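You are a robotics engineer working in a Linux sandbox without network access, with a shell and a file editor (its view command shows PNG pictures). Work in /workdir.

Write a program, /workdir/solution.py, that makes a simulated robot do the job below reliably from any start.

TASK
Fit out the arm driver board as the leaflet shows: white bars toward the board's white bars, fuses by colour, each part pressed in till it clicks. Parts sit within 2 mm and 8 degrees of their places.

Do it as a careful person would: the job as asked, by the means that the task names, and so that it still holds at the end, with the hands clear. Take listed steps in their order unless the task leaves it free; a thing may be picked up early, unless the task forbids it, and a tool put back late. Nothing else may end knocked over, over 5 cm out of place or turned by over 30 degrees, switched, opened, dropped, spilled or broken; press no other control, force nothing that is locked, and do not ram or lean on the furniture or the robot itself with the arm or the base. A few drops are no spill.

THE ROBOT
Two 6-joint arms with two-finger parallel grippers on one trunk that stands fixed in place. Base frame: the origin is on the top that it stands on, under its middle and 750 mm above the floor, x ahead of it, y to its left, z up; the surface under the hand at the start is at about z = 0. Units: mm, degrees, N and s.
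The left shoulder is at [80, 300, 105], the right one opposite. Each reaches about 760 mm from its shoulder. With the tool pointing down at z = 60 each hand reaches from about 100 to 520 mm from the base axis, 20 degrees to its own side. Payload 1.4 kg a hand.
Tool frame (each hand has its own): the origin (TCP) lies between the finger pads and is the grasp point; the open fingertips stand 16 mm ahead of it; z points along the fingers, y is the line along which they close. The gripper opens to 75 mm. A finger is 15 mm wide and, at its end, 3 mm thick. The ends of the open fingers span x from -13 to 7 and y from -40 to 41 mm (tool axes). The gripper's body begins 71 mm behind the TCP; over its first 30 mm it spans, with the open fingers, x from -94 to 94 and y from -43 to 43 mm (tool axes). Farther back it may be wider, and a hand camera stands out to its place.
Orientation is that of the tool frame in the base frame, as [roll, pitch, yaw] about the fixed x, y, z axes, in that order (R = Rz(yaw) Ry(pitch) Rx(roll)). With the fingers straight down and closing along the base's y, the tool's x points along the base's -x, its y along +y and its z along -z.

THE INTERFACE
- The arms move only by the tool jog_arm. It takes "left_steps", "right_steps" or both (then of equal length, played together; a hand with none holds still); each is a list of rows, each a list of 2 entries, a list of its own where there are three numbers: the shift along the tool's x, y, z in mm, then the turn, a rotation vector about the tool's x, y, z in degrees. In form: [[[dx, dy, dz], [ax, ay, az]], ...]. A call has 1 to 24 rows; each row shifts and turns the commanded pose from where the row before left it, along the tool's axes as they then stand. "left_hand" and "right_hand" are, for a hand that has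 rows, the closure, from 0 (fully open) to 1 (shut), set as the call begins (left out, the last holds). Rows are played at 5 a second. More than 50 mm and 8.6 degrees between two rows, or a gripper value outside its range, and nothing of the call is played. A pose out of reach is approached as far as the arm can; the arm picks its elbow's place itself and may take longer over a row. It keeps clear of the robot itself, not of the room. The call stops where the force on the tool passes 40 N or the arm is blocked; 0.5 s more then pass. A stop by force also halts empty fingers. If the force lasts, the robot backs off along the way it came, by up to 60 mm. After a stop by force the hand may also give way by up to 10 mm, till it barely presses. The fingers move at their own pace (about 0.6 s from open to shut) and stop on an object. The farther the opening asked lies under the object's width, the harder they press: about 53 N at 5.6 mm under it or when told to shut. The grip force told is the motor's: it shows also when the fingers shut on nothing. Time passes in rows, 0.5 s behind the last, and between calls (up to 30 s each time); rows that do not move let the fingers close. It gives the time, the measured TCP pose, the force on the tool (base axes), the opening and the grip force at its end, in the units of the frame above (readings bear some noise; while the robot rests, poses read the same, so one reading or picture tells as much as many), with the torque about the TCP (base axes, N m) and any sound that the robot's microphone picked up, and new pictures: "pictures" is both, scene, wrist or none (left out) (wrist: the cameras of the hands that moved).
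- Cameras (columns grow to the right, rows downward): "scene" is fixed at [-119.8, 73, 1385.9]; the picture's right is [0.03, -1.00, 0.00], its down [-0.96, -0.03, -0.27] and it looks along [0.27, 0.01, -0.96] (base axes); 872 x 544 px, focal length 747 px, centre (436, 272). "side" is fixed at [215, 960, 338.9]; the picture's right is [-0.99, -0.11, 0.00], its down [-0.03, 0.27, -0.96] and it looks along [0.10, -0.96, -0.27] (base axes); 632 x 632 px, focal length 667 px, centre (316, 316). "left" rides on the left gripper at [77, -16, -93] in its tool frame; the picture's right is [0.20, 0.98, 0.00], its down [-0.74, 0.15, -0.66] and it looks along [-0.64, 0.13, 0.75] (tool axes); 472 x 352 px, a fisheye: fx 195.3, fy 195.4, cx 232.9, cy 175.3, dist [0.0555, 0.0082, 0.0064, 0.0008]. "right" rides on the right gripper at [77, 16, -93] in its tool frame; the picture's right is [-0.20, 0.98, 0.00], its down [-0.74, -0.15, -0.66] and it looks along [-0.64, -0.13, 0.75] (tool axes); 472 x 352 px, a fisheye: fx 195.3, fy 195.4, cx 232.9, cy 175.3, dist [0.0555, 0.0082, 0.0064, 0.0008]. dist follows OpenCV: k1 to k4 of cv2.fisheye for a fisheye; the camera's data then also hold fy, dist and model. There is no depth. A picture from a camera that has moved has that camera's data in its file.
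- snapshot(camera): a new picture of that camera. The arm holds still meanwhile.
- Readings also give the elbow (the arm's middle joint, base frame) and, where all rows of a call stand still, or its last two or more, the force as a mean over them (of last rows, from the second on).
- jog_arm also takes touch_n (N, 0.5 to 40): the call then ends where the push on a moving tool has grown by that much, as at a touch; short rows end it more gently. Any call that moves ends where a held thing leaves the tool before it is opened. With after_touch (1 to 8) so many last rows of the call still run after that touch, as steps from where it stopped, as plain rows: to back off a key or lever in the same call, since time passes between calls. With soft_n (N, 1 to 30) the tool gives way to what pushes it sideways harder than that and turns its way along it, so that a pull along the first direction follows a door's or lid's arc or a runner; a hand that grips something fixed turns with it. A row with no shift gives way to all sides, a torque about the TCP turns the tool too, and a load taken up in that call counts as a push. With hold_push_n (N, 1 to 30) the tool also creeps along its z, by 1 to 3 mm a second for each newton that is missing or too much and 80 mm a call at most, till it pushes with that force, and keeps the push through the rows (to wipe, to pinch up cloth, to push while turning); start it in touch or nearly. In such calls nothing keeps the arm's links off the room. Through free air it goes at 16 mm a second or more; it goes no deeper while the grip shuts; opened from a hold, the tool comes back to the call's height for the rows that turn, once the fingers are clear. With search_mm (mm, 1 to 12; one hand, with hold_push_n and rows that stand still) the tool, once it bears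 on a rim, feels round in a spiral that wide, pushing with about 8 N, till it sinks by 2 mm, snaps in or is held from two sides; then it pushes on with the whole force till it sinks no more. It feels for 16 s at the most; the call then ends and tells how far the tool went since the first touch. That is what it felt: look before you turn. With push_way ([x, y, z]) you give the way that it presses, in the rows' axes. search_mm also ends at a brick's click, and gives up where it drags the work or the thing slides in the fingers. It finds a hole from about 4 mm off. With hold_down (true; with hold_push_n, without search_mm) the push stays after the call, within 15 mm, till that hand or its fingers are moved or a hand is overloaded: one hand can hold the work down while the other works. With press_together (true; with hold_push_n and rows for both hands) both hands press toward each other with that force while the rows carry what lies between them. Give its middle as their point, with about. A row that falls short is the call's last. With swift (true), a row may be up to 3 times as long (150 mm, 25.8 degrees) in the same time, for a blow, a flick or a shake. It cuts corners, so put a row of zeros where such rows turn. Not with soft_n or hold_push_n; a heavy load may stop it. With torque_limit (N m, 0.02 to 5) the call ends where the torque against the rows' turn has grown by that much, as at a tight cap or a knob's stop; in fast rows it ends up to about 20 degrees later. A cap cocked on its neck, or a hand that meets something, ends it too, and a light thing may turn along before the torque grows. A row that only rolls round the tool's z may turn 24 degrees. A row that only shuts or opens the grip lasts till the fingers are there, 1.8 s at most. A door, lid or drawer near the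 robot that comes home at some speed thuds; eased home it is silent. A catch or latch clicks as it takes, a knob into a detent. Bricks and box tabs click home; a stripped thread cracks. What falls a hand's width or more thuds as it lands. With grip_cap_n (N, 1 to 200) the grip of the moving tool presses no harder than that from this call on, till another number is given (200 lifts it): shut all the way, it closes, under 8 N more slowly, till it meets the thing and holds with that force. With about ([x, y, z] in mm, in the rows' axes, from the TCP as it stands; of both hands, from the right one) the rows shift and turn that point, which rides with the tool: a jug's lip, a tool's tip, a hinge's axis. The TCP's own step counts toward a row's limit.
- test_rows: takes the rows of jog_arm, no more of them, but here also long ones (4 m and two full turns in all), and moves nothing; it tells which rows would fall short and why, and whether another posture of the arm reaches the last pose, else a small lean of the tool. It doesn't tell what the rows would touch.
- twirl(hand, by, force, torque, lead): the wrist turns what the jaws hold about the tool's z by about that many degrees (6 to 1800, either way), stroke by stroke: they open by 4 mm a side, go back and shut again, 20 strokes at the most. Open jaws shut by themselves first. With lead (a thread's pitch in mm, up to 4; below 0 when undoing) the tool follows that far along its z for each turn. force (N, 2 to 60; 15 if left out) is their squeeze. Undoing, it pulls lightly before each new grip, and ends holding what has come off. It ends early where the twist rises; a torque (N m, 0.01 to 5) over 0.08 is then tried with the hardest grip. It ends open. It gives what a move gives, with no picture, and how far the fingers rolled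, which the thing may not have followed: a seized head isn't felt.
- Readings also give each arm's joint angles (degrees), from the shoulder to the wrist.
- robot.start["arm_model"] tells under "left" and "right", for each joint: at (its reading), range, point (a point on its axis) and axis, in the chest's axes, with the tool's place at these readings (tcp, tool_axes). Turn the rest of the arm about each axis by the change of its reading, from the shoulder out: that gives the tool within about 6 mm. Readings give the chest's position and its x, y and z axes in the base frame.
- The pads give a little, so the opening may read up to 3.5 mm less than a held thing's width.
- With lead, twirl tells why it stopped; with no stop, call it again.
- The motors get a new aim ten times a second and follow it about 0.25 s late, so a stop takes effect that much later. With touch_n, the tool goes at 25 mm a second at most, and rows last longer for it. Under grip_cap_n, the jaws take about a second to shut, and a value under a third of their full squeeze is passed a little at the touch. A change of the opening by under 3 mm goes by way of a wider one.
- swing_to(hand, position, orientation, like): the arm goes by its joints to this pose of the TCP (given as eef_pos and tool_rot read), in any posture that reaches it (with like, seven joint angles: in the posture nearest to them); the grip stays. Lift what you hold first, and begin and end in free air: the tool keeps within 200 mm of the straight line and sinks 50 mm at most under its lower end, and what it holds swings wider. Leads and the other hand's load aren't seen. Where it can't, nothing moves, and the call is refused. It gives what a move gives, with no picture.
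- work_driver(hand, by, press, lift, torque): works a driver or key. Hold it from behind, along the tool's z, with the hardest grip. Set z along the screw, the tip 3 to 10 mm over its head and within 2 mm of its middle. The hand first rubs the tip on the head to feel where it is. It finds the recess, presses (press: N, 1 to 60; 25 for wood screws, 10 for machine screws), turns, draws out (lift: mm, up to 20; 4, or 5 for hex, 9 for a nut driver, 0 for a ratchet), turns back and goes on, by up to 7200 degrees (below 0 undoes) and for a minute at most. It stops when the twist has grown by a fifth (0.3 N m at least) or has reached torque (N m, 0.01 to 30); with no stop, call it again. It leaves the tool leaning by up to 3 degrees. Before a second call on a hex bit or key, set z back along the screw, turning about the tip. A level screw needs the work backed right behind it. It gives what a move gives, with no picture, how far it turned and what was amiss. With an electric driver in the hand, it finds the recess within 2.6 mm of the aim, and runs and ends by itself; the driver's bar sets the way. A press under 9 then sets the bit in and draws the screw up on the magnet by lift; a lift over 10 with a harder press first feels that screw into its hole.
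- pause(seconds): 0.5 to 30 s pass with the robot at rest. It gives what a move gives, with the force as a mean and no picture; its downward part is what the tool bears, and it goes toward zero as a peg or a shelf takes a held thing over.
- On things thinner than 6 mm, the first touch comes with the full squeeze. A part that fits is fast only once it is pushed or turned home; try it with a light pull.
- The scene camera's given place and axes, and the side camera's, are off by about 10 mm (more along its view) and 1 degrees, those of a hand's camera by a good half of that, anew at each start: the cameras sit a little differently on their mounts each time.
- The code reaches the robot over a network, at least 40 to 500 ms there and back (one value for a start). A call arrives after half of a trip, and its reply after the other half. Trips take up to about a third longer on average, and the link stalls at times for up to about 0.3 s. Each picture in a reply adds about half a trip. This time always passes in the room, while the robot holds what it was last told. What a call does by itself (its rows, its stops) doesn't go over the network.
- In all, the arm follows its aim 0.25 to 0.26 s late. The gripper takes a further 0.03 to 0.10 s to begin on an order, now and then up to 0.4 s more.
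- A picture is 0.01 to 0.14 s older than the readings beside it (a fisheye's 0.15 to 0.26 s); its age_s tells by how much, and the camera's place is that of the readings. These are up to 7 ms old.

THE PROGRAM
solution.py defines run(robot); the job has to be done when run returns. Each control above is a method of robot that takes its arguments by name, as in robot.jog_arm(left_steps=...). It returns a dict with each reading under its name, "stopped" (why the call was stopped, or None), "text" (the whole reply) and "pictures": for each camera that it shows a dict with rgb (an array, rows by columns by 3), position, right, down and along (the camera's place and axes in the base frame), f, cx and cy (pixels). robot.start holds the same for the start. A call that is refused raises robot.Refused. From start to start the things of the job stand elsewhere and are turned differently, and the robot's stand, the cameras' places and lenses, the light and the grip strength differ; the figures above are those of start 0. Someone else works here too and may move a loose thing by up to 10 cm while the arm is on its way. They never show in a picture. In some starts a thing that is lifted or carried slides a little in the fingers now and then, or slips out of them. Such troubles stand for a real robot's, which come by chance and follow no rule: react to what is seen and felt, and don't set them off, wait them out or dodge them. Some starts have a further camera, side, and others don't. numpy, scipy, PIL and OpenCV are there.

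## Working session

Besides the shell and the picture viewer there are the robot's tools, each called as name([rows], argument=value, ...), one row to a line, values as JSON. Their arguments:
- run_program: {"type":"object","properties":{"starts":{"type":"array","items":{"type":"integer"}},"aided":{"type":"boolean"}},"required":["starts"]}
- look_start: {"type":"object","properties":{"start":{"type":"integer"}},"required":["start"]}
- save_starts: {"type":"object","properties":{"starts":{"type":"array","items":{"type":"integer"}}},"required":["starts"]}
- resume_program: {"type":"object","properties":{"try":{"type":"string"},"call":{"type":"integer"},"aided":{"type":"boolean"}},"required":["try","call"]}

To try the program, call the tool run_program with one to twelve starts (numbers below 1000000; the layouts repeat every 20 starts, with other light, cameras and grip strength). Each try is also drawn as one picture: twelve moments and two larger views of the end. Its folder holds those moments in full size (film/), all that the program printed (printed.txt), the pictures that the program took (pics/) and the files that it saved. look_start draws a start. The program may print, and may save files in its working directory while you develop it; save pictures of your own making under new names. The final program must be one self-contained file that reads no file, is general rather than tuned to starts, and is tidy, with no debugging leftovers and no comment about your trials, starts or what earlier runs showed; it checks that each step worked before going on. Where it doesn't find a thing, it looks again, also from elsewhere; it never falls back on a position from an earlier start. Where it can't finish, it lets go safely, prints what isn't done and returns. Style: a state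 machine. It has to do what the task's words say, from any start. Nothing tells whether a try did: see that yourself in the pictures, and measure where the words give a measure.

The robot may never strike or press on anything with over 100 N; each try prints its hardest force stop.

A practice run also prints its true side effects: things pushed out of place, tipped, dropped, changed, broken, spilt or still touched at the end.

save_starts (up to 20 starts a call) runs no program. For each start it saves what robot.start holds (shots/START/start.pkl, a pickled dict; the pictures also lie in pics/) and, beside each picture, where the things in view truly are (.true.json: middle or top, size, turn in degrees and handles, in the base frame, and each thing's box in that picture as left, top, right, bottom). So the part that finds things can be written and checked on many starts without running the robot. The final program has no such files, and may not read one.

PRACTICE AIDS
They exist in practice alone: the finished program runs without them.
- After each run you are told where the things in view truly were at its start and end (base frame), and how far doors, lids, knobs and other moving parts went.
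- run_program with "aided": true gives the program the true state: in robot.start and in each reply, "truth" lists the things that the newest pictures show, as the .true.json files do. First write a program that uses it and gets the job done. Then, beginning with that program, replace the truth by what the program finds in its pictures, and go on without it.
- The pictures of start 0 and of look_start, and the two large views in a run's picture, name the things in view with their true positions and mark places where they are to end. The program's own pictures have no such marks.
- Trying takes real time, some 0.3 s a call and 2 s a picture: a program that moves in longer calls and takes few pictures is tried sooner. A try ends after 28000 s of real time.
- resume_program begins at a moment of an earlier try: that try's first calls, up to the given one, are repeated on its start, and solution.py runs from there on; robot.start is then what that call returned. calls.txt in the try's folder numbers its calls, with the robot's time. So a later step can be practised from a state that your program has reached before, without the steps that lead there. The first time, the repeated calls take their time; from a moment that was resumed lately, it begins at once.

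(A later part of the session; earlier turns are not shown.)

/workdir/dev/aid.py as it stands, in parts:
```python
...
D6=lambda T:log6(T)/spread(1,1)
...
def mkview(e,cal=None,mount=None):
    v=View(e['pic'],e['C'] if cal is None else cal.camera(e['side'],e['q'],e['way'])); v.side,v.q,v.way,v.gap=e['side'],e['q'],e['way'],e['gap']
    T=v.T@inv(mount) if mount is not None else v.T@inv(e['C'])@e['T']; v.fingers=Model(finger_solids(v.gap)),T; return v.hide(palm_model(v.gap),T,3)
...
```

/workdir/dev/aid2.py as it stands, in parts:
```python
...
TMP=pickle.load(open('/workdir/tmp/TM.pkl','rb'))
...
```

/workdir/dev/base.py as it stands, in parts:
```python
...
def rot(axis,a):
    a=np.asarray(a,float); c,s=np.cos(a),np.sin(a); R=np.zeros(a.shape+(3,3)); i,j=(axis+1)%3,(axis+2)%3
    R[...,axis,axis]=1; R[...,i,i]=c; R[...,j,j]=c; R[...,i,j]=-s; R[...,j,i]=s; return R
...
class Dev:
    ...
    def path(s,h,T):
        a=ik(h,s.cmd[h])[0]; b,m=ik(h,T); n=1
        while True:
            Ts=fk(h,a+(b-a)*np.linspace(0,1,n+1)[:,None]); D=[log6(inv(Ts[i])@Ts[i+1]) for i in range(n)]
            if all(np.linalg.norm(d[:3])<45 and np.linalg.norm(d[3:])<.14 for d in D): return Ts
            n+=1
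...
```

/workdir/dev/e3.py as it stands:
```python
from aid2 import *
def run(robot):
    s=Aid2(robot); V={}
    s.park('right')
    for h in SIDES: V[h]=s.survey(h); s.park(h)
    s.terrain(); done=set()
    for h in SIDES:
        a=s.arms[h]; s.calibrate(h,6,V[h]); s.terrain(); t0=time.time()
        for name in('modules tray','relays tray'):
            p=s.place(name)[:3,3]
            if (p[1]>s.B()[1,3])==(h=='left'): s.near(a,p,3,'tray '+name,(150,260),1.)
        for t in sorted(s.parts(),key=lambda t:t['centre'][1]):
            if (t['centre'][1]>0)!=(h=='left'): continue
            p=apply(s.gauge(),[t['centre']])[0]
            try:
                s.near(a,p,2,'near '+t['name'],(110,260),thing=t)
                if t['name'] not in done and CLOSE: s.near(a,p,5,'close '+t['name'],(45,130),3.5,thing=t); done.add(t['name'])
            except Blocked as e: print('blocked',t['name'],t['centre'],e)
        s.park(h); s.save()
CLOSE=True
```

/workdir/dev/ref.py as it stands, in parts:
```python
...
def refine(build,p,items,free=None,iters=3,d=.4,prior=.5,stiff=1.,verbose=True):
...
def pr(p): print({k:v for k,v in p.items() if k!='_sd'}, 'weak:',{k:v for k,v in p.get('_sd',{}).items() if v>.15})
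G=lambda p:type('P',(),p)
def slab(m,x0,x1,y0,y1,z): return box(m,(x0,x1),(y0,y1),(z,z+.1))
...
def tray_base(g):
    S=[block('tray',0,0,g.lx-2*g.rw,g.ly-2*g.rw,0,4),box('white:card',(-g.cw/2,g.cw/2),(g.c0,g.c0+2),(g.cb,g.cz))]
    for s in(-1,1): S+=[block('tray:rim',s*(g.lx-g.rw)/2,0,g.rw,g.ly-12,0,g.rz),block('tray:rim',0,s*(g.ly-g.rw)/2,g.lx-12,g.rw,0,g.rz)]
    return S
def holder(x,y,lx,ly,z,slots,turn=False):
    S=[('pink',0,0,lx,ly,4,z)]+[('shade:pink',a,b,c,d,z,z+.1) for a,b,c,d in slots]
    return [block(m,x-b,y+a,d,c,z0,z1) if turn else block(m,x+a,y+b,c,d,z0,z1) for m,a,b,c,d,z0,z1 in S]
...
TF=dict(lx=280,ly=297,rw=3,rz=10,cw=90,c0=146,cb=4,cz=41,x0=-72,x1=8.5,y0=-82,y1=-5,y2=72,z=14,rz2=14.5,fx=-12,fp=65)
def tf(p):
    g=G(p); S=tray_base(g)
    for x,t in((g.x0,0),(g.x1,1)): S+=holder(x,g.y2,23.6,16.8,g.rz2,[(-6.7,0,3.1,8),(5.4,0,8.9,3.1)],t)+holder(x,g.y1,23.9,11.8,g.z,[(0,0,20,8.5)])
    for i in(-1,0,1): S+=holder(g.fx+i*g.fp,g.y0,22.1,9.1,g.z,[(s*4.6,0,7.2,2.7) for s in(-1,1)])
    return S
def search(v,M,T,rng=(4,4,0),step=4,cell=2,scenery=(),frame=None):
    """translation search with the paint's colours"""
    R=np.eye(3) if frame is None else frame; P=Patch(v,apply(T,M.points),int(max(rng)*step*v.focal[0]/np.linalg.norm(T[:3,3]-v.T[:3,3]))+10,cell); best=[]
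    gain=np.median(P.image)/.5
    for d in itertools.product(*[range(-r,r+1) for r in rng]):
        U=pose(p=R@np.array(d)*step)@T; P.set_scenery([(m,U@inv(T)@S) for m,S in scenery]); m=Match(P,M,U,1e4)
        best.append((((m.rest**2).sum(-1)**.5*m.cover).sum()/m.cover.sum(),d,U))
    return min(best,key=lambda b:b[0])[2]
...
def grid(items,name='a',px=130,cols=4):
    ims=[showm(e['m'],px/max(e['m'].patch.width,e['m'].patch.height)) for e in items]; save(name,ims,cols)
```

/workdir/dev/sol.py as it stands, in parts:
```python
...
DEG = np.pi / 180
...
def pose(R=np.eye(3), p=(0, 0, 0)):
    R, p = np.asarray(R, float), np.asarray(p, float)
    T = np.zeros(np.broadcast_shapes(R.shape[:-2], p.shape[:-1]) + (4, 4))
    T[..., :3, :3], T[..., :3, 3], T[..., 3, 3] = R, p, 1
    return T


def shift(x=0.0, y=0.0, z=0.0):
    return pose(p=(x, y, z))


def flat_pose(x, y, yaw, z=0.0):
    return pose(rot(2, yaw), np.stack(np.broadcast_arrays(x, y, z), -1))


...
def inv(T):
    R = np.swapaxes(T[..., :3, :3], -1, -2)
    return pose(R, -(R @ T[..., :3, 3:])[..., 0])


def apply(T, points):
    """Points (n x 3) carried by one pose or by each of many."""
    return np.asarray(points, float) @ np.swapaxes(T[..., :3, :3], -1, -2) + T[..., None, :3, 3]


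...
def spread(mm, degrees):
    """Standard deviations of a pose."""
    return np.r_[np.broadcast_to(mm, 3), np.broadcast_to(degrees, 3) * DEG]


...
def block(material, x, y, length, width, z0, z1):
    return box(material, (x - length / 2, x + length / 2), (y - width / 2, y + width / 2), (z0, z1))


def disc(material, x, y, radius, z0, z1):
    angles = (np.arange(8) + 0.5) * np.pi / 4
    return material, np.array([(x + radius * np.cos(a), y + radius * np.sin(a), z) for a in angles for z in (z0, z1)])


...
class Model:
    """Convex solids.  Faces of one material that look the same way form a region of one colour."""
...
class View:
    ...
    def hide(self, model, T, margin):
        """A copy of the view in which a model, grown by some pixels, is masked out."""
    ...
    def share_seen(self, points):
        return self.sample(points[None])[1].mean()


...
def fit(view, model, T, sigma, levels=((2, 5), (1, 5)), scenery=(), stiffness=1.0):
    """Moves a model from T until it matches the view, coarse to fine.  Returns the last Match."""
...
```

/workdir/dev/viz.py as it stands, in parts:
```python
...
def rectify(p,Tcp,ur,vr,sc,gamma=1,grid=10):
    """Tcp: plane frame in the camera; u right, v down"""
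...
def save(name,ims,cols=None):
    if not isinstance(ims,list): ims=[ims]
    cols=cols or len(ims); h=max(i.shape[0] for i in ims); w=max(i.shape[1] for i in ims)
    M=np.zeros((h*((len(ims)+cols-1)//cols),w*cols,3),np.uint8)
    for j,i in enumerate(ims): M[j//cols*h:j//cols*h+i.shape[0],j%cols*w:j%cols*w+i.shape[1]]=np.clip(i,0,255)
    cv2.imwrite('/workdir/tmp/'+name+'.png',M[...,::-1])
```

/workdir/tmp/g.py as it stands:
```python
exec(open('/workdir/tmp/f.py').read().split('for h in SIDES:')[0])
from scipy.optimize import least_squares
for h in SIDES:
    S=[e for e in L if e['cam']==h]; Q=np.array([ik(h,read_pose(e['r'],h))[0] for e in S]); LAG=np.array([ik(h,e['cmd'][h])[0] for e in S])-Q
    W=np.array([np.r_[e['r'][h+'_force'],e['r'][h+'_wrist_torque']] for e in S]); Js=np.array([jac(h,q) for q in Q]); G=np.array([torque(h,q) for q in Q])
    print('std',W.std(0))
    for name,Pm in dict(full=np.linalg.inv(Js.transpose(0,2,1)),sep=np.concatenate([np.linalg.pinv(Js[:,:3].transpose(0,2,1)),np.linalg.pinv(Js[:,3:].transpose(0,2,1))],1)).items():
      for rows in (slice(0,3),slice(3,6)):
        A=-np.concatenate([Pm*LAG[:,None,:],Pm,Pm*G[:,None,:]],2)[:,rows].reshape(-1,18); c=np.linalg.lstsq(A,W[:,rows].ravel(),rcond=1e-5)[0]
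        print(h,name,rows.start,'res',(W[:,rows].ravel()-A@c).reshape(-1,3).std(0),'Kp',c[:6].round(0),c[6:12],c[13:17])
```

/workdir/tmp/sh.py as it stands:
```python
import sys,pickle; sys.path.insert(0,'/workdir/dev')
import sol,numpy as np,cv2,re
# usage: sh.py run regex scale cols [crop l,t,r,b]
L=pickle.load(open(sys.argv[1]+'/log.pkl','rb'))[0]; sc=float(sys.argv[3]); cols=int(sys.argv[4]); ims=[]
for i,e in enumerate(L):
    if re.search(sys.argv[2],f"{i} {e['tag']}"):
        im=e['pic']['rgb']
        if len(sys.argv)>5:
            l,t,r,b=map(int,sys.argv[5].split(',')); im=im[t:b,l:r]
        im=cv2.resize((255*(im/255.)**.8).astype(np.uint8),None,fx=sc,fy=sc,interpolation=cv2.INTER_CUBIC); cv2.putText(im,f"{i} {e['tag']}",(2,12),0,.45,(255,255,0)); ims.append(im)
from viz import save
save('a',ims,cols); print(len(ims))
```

View /workdir/tmp/a.png

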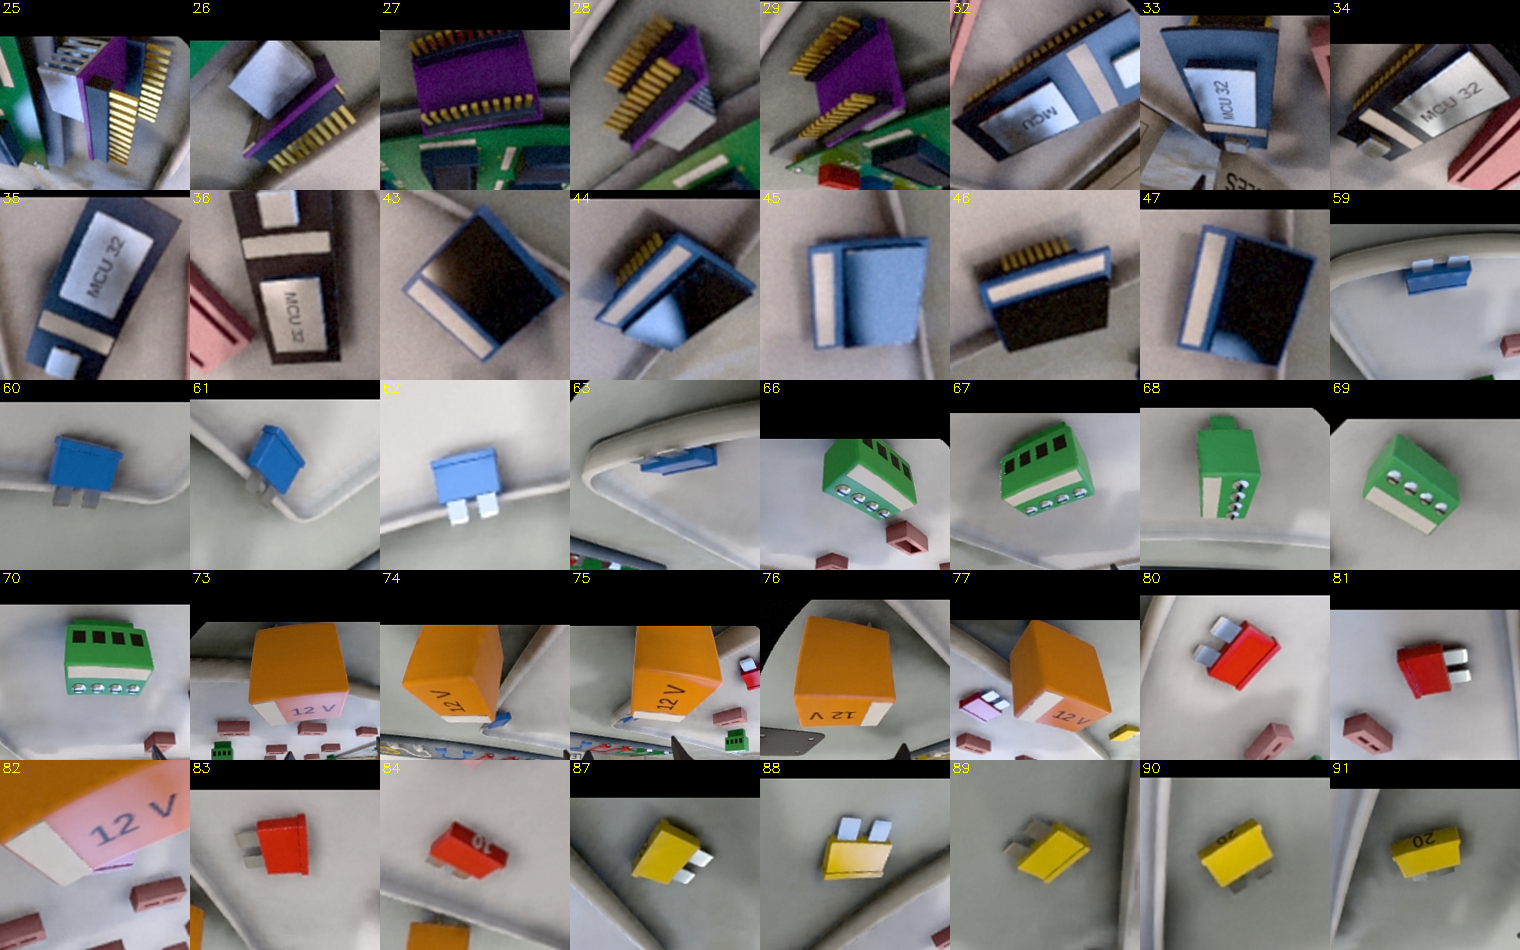

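```bash
cd /workdir; export OMP_NUM_THREADS=1 OPENBLAS_NUM_THREADS=1; python tmp/sh.py runs/009_start2 'survey' 0.8 5; cat > tmp/f.py <<'EOF'
import sys; sys.path.insert(0,'/workdir/dev')
from aid2 import *
from ref import *
print(TMP)
L,cal,mounts=pickle.load(open('runs/009_start2/log.pkl','rb'))
T0=L[-1]['gauge']@flat_pose(360,-325,-90*DEG); M=Model(tf(TF)); items=[]
for i,e in enumerate(L):
    if e['side']!='right': continue
    v=mkview(e,cal,mounts[e['side']]); v=v.hide(*v.fingers,4)
    P=apply(T0,[(x,y,10) for x in(-70,0,70) for y in(-80,0,70)])
    if v.share_seen(P)<.7: continue
    m=fit(v,M,T0,spread(15,4),((6,6),(3,6),(2,4)),stiffness=3); print(i,e['tag'],D6(inv(T0)@m.T),'%.2f'%(m.cost/m.area)); items.append(dict(view=v,T=m.T,sig=spread(5,2),m=m))
pickle.dump(items,open('tmp/it.pkl','wb'))
EOF
python tmp/f.py
```

```text
14
{'lx': 280, 'ly': 297.06, 'rw': 2.67, 'rz': 9.52, 'cw': 91.57, 'c0': 146.69, 'cb': 4, 'cz': 40.14, 'x0': -17.87, 'x1': 65.87, 'y0': -88.76, 'y1': -9.33, 'y2': 72.5, 'z': 11.79, 'dx': 29.04, 'dy': 33.58, 'ox': -25.87, 'oy': 74.88, 'cx': 65.39, 'cy': 74.0, 'osx': 26.79, 'osy': 29.71, 'csx': 53.56, 'csy': 25.95, 'sw': 2.3, 'ri': 6, '_sd': {'ly': 0.02, 'rw': 0.01, 'rz': 0.01, 'cw': 0.07, 'c0': 0.02, 'cz': 0.02, 'x0': 0.01, 'x1': 0.01, 'y0': 0.01, 'y1': 0.01, 'z': 0.01, 'dx': 0.01, 'dy': 0.02, 'ox': 0.02, 'oy': 0.02, 'cx': 0.02, 'cy': 0.01, 'osx': 0.04, 'osy': 0.04, 'csx': 0.03, 'csy': 0.02, 'sw': 0.01}}
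7 survey [ 0.74 -0.49 -3.89  0.24 -0.75 -0.32] 0.52
9 survey [  0.91  -4.18 -14.48   0.1   -1.35  -0.55] 0.67
11 survey [ 1.64 -2.38 -8.54  1.96  2.5   1.  ] 0.84
13 survey [-0.7  -3.27 -7.79  0.56  1.74  0.1 ] 0.72
51 board [ 3.24 -3.63 -2.45 -0.01 -0.52 -0.67] 2.60
55 tray relays tray [ 0.16 -2.89 -8.04 -0.51  0.43 -0.09] 0.46
56 tray relays tray [-7.07 -2.14 -5.86  0.17 -0.52 -0.15] 0.72
58 near blue fuse [ 2.57 -3.57 -0.7   0.76 -1.43 -3.24] 1.35
59 close blue fuse [ 4.16 -4.62  0.23  0.55 -1.25 -1.69] 1.04
63 close blue fuse [ 0.69 -4.92 -2.47  0.43 -1.79 -2.2 ] 1.14
72 near orange relay [ 2.62 -6.48  0.44  0.42  0.33 -0.69] 1.09
73 close orange relay [ 0.93 -0.03 -1.81  0.93 -0.98 -1.57] 1.25
77 close orange relay [-0.29 -1.82 -1.43  1.37 -0.83 -1.23] 1.05
78 near red fuse [-1.35 -0.59 -9.47  0.17  0.97 -0.27] 0.76
79 near red fuse [ -6.28   0.3  -11.2    0.69   0.55  -0.95] 0.81
80 close red fuse [ 1.77 -7.31  0.22  0.56 -2.35 -1.4 ] 1.09
82 close red fuse [ 2.15 -5.37 -0.49  0.28 -2.   -3.19] 1.15
86 near yellow fuse [ 0.99 -7.78 -2.55 -0.06 -0.02 -0.02] 0.60
89 close yellow fuse [-0.04 -6.49 -1.5   0.47 -0.14 -0.74] 0.52
```

View /workdir/tmp/a.png

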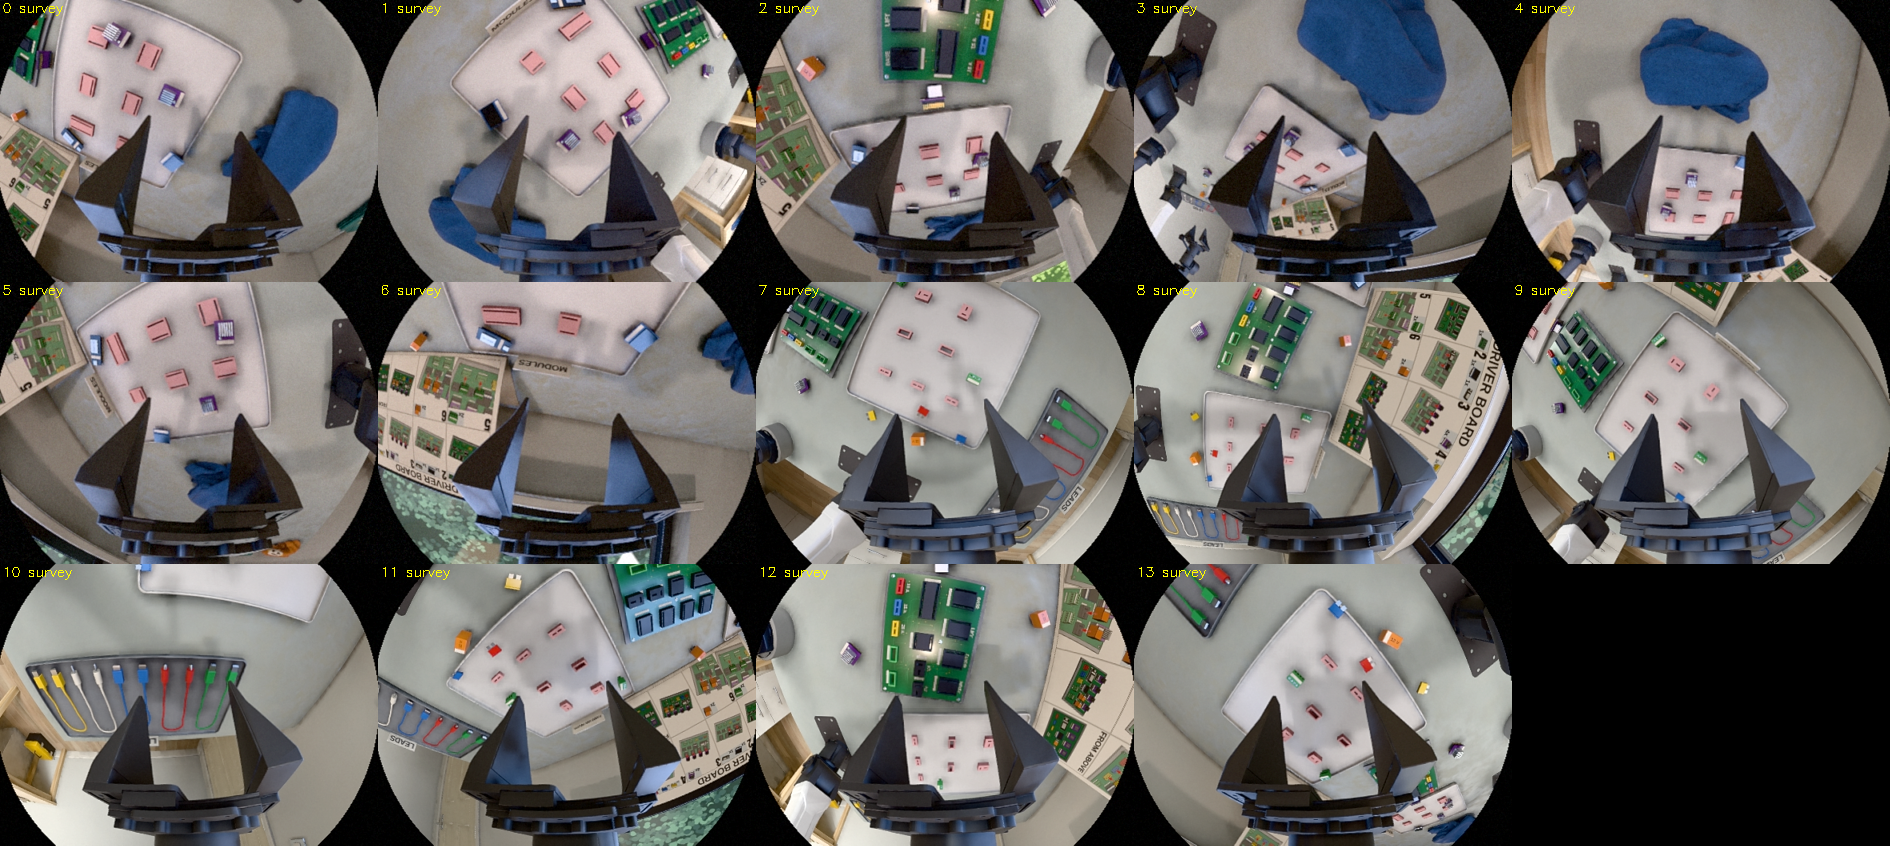

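```bash
cd /workdir; export OMP_NUM_THREADS=1 OPENBLAS_NUM_THREADS=1; cat > tmp/f.py <<'EOF'
import sys; sys.path.insert(0,'/workdir/dev')
from aid2 import *
from ref import *
from viz import rectify
L,cal,mounts=pickle.load(open('runs/009_start2/log.pkl','rb'))
print({t['name']:t.get('size') for e in L for t in e['truth']})
T0=L[-1]['gauge']@flat_pose(360,-325,-90*DEG); ims=[]
for i in (55,7):
    e=L[i]; v=mkview(e,cal,mounts[e['side']]); ims.append(rectify(e['pic'],inv(v.T)@T0@shift(0,0,12)@np.diag([1,-1,-1,1.]),(-150,150),(-160,160),2.2,1,20))
e=L[12]; v=mkview(e,cal,mounts[e['side']]); Tl=L[-1]['gauge']@flat_pose(621,-54,-89*DEG)@shift(0,-96,0)@pose(rot(0,np.arctan2(265,193)))
e=L[8]; v=mkview(e,cal,mounts[e['side']]);ims.append(rectify(e['pic'],inv(v.T)@Tl@np.diag([1,-1,-1,1.]),(-240,240),(-350,40),1.4,1,40))
save('a',ims)
EOF
python tmp/f.py
```

```text
{'arm driver board': [200.0, 150.0, 26.0], 'purple driver module': [26.0, 33.0, 28.0], 'black processor module': [56.0, 24.0, 16.0], 'blue display module': [34.0, 33.0, 16.0], 'orange relay': [23.0, 16.0, 34.0], 'green terminal plug': [22.0, 14.0, 23.0], 'red fuse': [19.0, 5.0, 19.0], 'blue fuse': [19.0, 5.0, 19.0], 'yellow fuse': [19.0, 5.0, 19.0], 'modules tray': [280.0, 300.0, 41.0], 'red plug': [12.0, 12.0, 46.0], 'blue plug': [17.0, 10.0, 45.0], 'blue t-shirt': None, 'fuses and relays tray': [280.0, 300.0, 41.0], 'driver board leaflet': [420.0, 193.0, 265.0], 'white plug': [11.0, 11.0, 50.0], 'green plug': [15.0, 13.0, 49.0]}
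```

View /workdir/tmp/a.png

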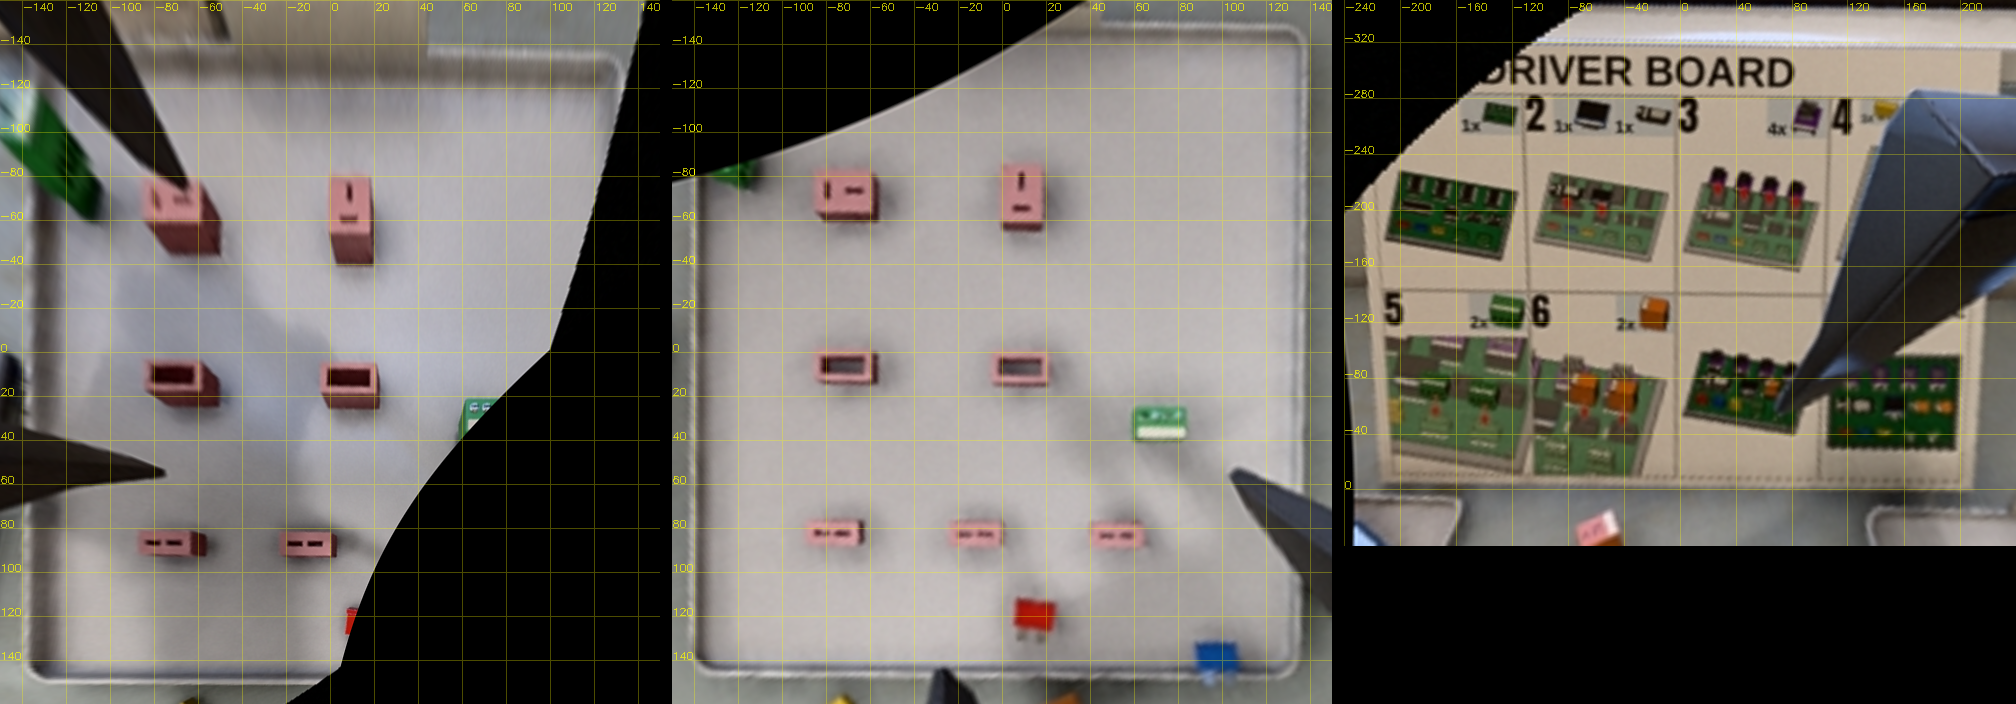

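```bash
cd /workdir; export OMP_NUM_THREADS=1 OPENBLAS_NUM_THREADS=1; python - <<'EOF'
p='/workdir/dev/ref.py'; s=open(p).read()
a=s.index('TF=dict'); b=s.index('def search')
s=s[:a]+'''TF=dict(lx=280,ly=297.06,rw=2.67,rz=9.52,cw=91.6,c0=146.7,cb=4,cz=40.5,x0=-72,x1=8.5,y0=-82,y1=-6,y2=73,z=14,rz2=14.5,fx=-12,fp=64,rx=25.6,ry=18.8,px=25.9,py=13.8,ux=24.1,uy=11.1,ix=20,iy=8.5,x2=-72,x3=8.5)
def tf(p):
    g=G(p); S=tray_base(g)
    for x,t in((g.x0,0),(g.x1,1)): S+=holder(x,g.y2,g.rx,g.ry,g.rz2,[(-6.7,0,2.6,7.5),(5.4,0,8.4,2.6)],t)
    for x in (g.x2,g.x3):
        for s in(-1,1): S+=[block('pink',x+s*(g.px+g.ix)/4,g.y1,(g.px-g.ix)/2,g.py,4,g.z),block('pink',x,g.y1+s*(g.py+g.iy)/4,g.ix,(g.py-g.iy)/2,4,g.z)]
        S.append(block('shade',x,g.y1,g.ix,g.iy,4,4.1))
    for i in(-1,0,1): S+=holder(g.fx+i*g.fp,g.y0,g.ux,g.uy,g.z,[(s*4.6,0,6.8,2.2) for s in(-1,1)])
    return S
FUS=dict(bx=18.2,by=4.2,bz=6.5,cz=17,cx=19.1,cy=5.1,top=18.8,o=4.6,lw=5.2,lt=.9)
def fus(p,c='red'):
    g=G(p); return [block(c,0,0,g.bx,g.by,g.bz,g.cz),block(c+':cap',0,0,g.cx,g.cy,g.cz,g.top)]+[block('steel',s*g.o,0,g.lw,g.lt,0,g.bz) for s in(-1,1)]
PLG=dict(bx=22,by=14,oy=0,bz=8,top=23,tx=18,ty=6.5,wx=21,w0=-6.6,w1=-1.6,sy=3,sr=1.8,sp=5.08,hz=14,hh=5,hw=3.2)
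def plg(p):
    g=G(p); S=[block('green',0,g.oy,g.bx,g.by,g.bz,g.top),block('green:tongue',0,0,g.tx,g.ty,0,g.bz),slab('white',-g.wx/2,g.wx/2,g.w0,g.w1,g.top)]
    for i in range(4): x=(i-1.5)*g.sp; S+=[disc('steel',x,g.sy,g.sr,g.top,g.top+.2),block('black',x,g.oy-g.by/2,g.hw,.2,g.hz-g.hh/2,g.hz+g.hh/2)]
    return S
REL=dict(bx=23,by=15.6,bz=8.5,top=34,w0=-11,w1=-6,wy=14.5,a=-6.7,al=6.3,b=5.4,bl=7,t=1.2)
def rel(p):
    g=G(p); return [block('orange',0,0,g.bx,g.by,g.bz,g.top),slab('white',g.w0,g.w1,-g.wy/2,g.wy/2,g.top),block('brass',g.a,0,g.t,g.al,0,g.bz),block('brass',g.b,0,g.bl,g.t,0,g.bz)]
'''+s[b:]
open(p,'w').write(s)
EOF
cat > tmp/f.py <<'EOF'
import sys; sys.path.insert(0,'/workdir/dev')
from aid2 import *
from ref import *
items=[e for e in pickle.load(open('tmp/it.pkl','rb')) if e['m'].cost/e['m'].area<1.1][:12]
p=refine(tf,TF,items,[k for k in TF if k not in('lx','ly','rw','rz','cw','c0','cb','cz')],4,stiff=3); pr(p); pickle.dump(p,open('tmp/TF.pkl','wb')); grid(items[3:7],px=240,cols=2)
EOF
time python tmp/f.py
```

```text
it 0 cost 0.476 max step 0.44 x3
it 1 cost 0.465 max step 0.20 y2
it 2 cost 0.461 max step 0.22 y2
it 3 cost 0.457 max step 0.26 y2
{'lx': 280, 'ly': 297.06, 'rw': 2.67, 'rz': 9.52, 'cw': 91.6, 'c0': 146.7, 'cb': 4, 'cz': 40.5, 'x0': -71.91, 'x1': 8.02, 'y0': -82.41, 'y1': -5.85, 'y2': 72.07, 'z': 13.61, 'rz2': 14.55, 'fx': -12.32, 'fp': 64.62, 'rx': 25.43, 'ry': 19.0, 'px': 25.98, 'py': 13.63, 'ux': 23.68, 'uy': 11.01, 'ix': 19.6, 'iy': 8.18, 'x2': -72.27, 'x3': 7.81} weak: {}
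real	0m43.686s
user	0m43.166s
sys	0m0.500s
```

View /workdir/tmp/a.png

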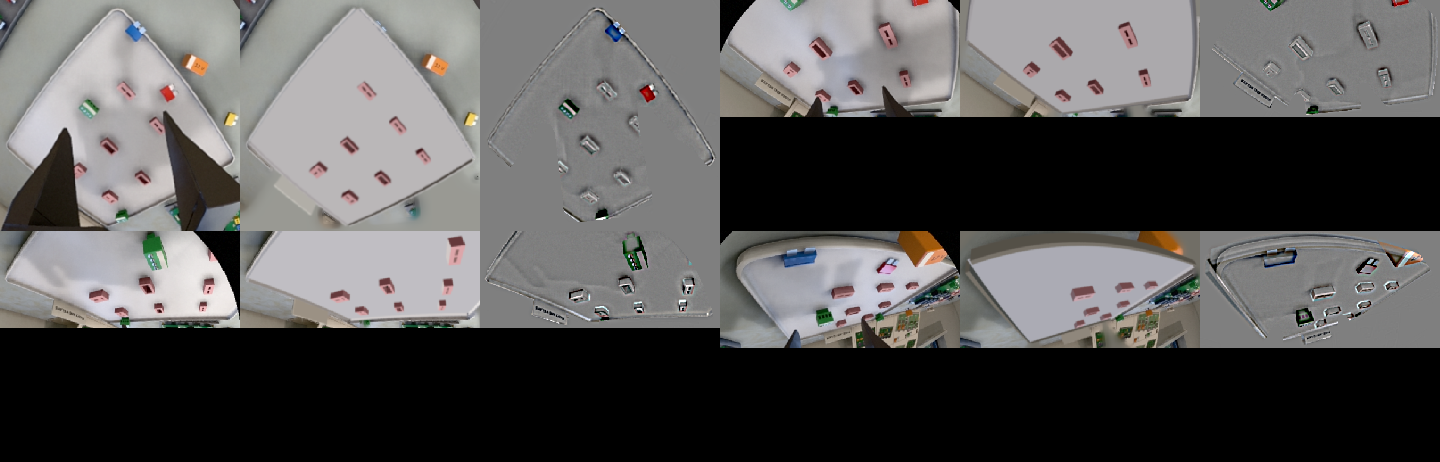

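```bash
cd /workdir; sed -i 's/^CLOSE=True/CLOSE=False/' dev/e3.py; sed -i "s/^TMP=pickle.*/&; TF=pickle.load(open('\/workdir\/tmp\/TF.pkl','rb'))/" dev/aid2.py
```

```text
(no output)
```

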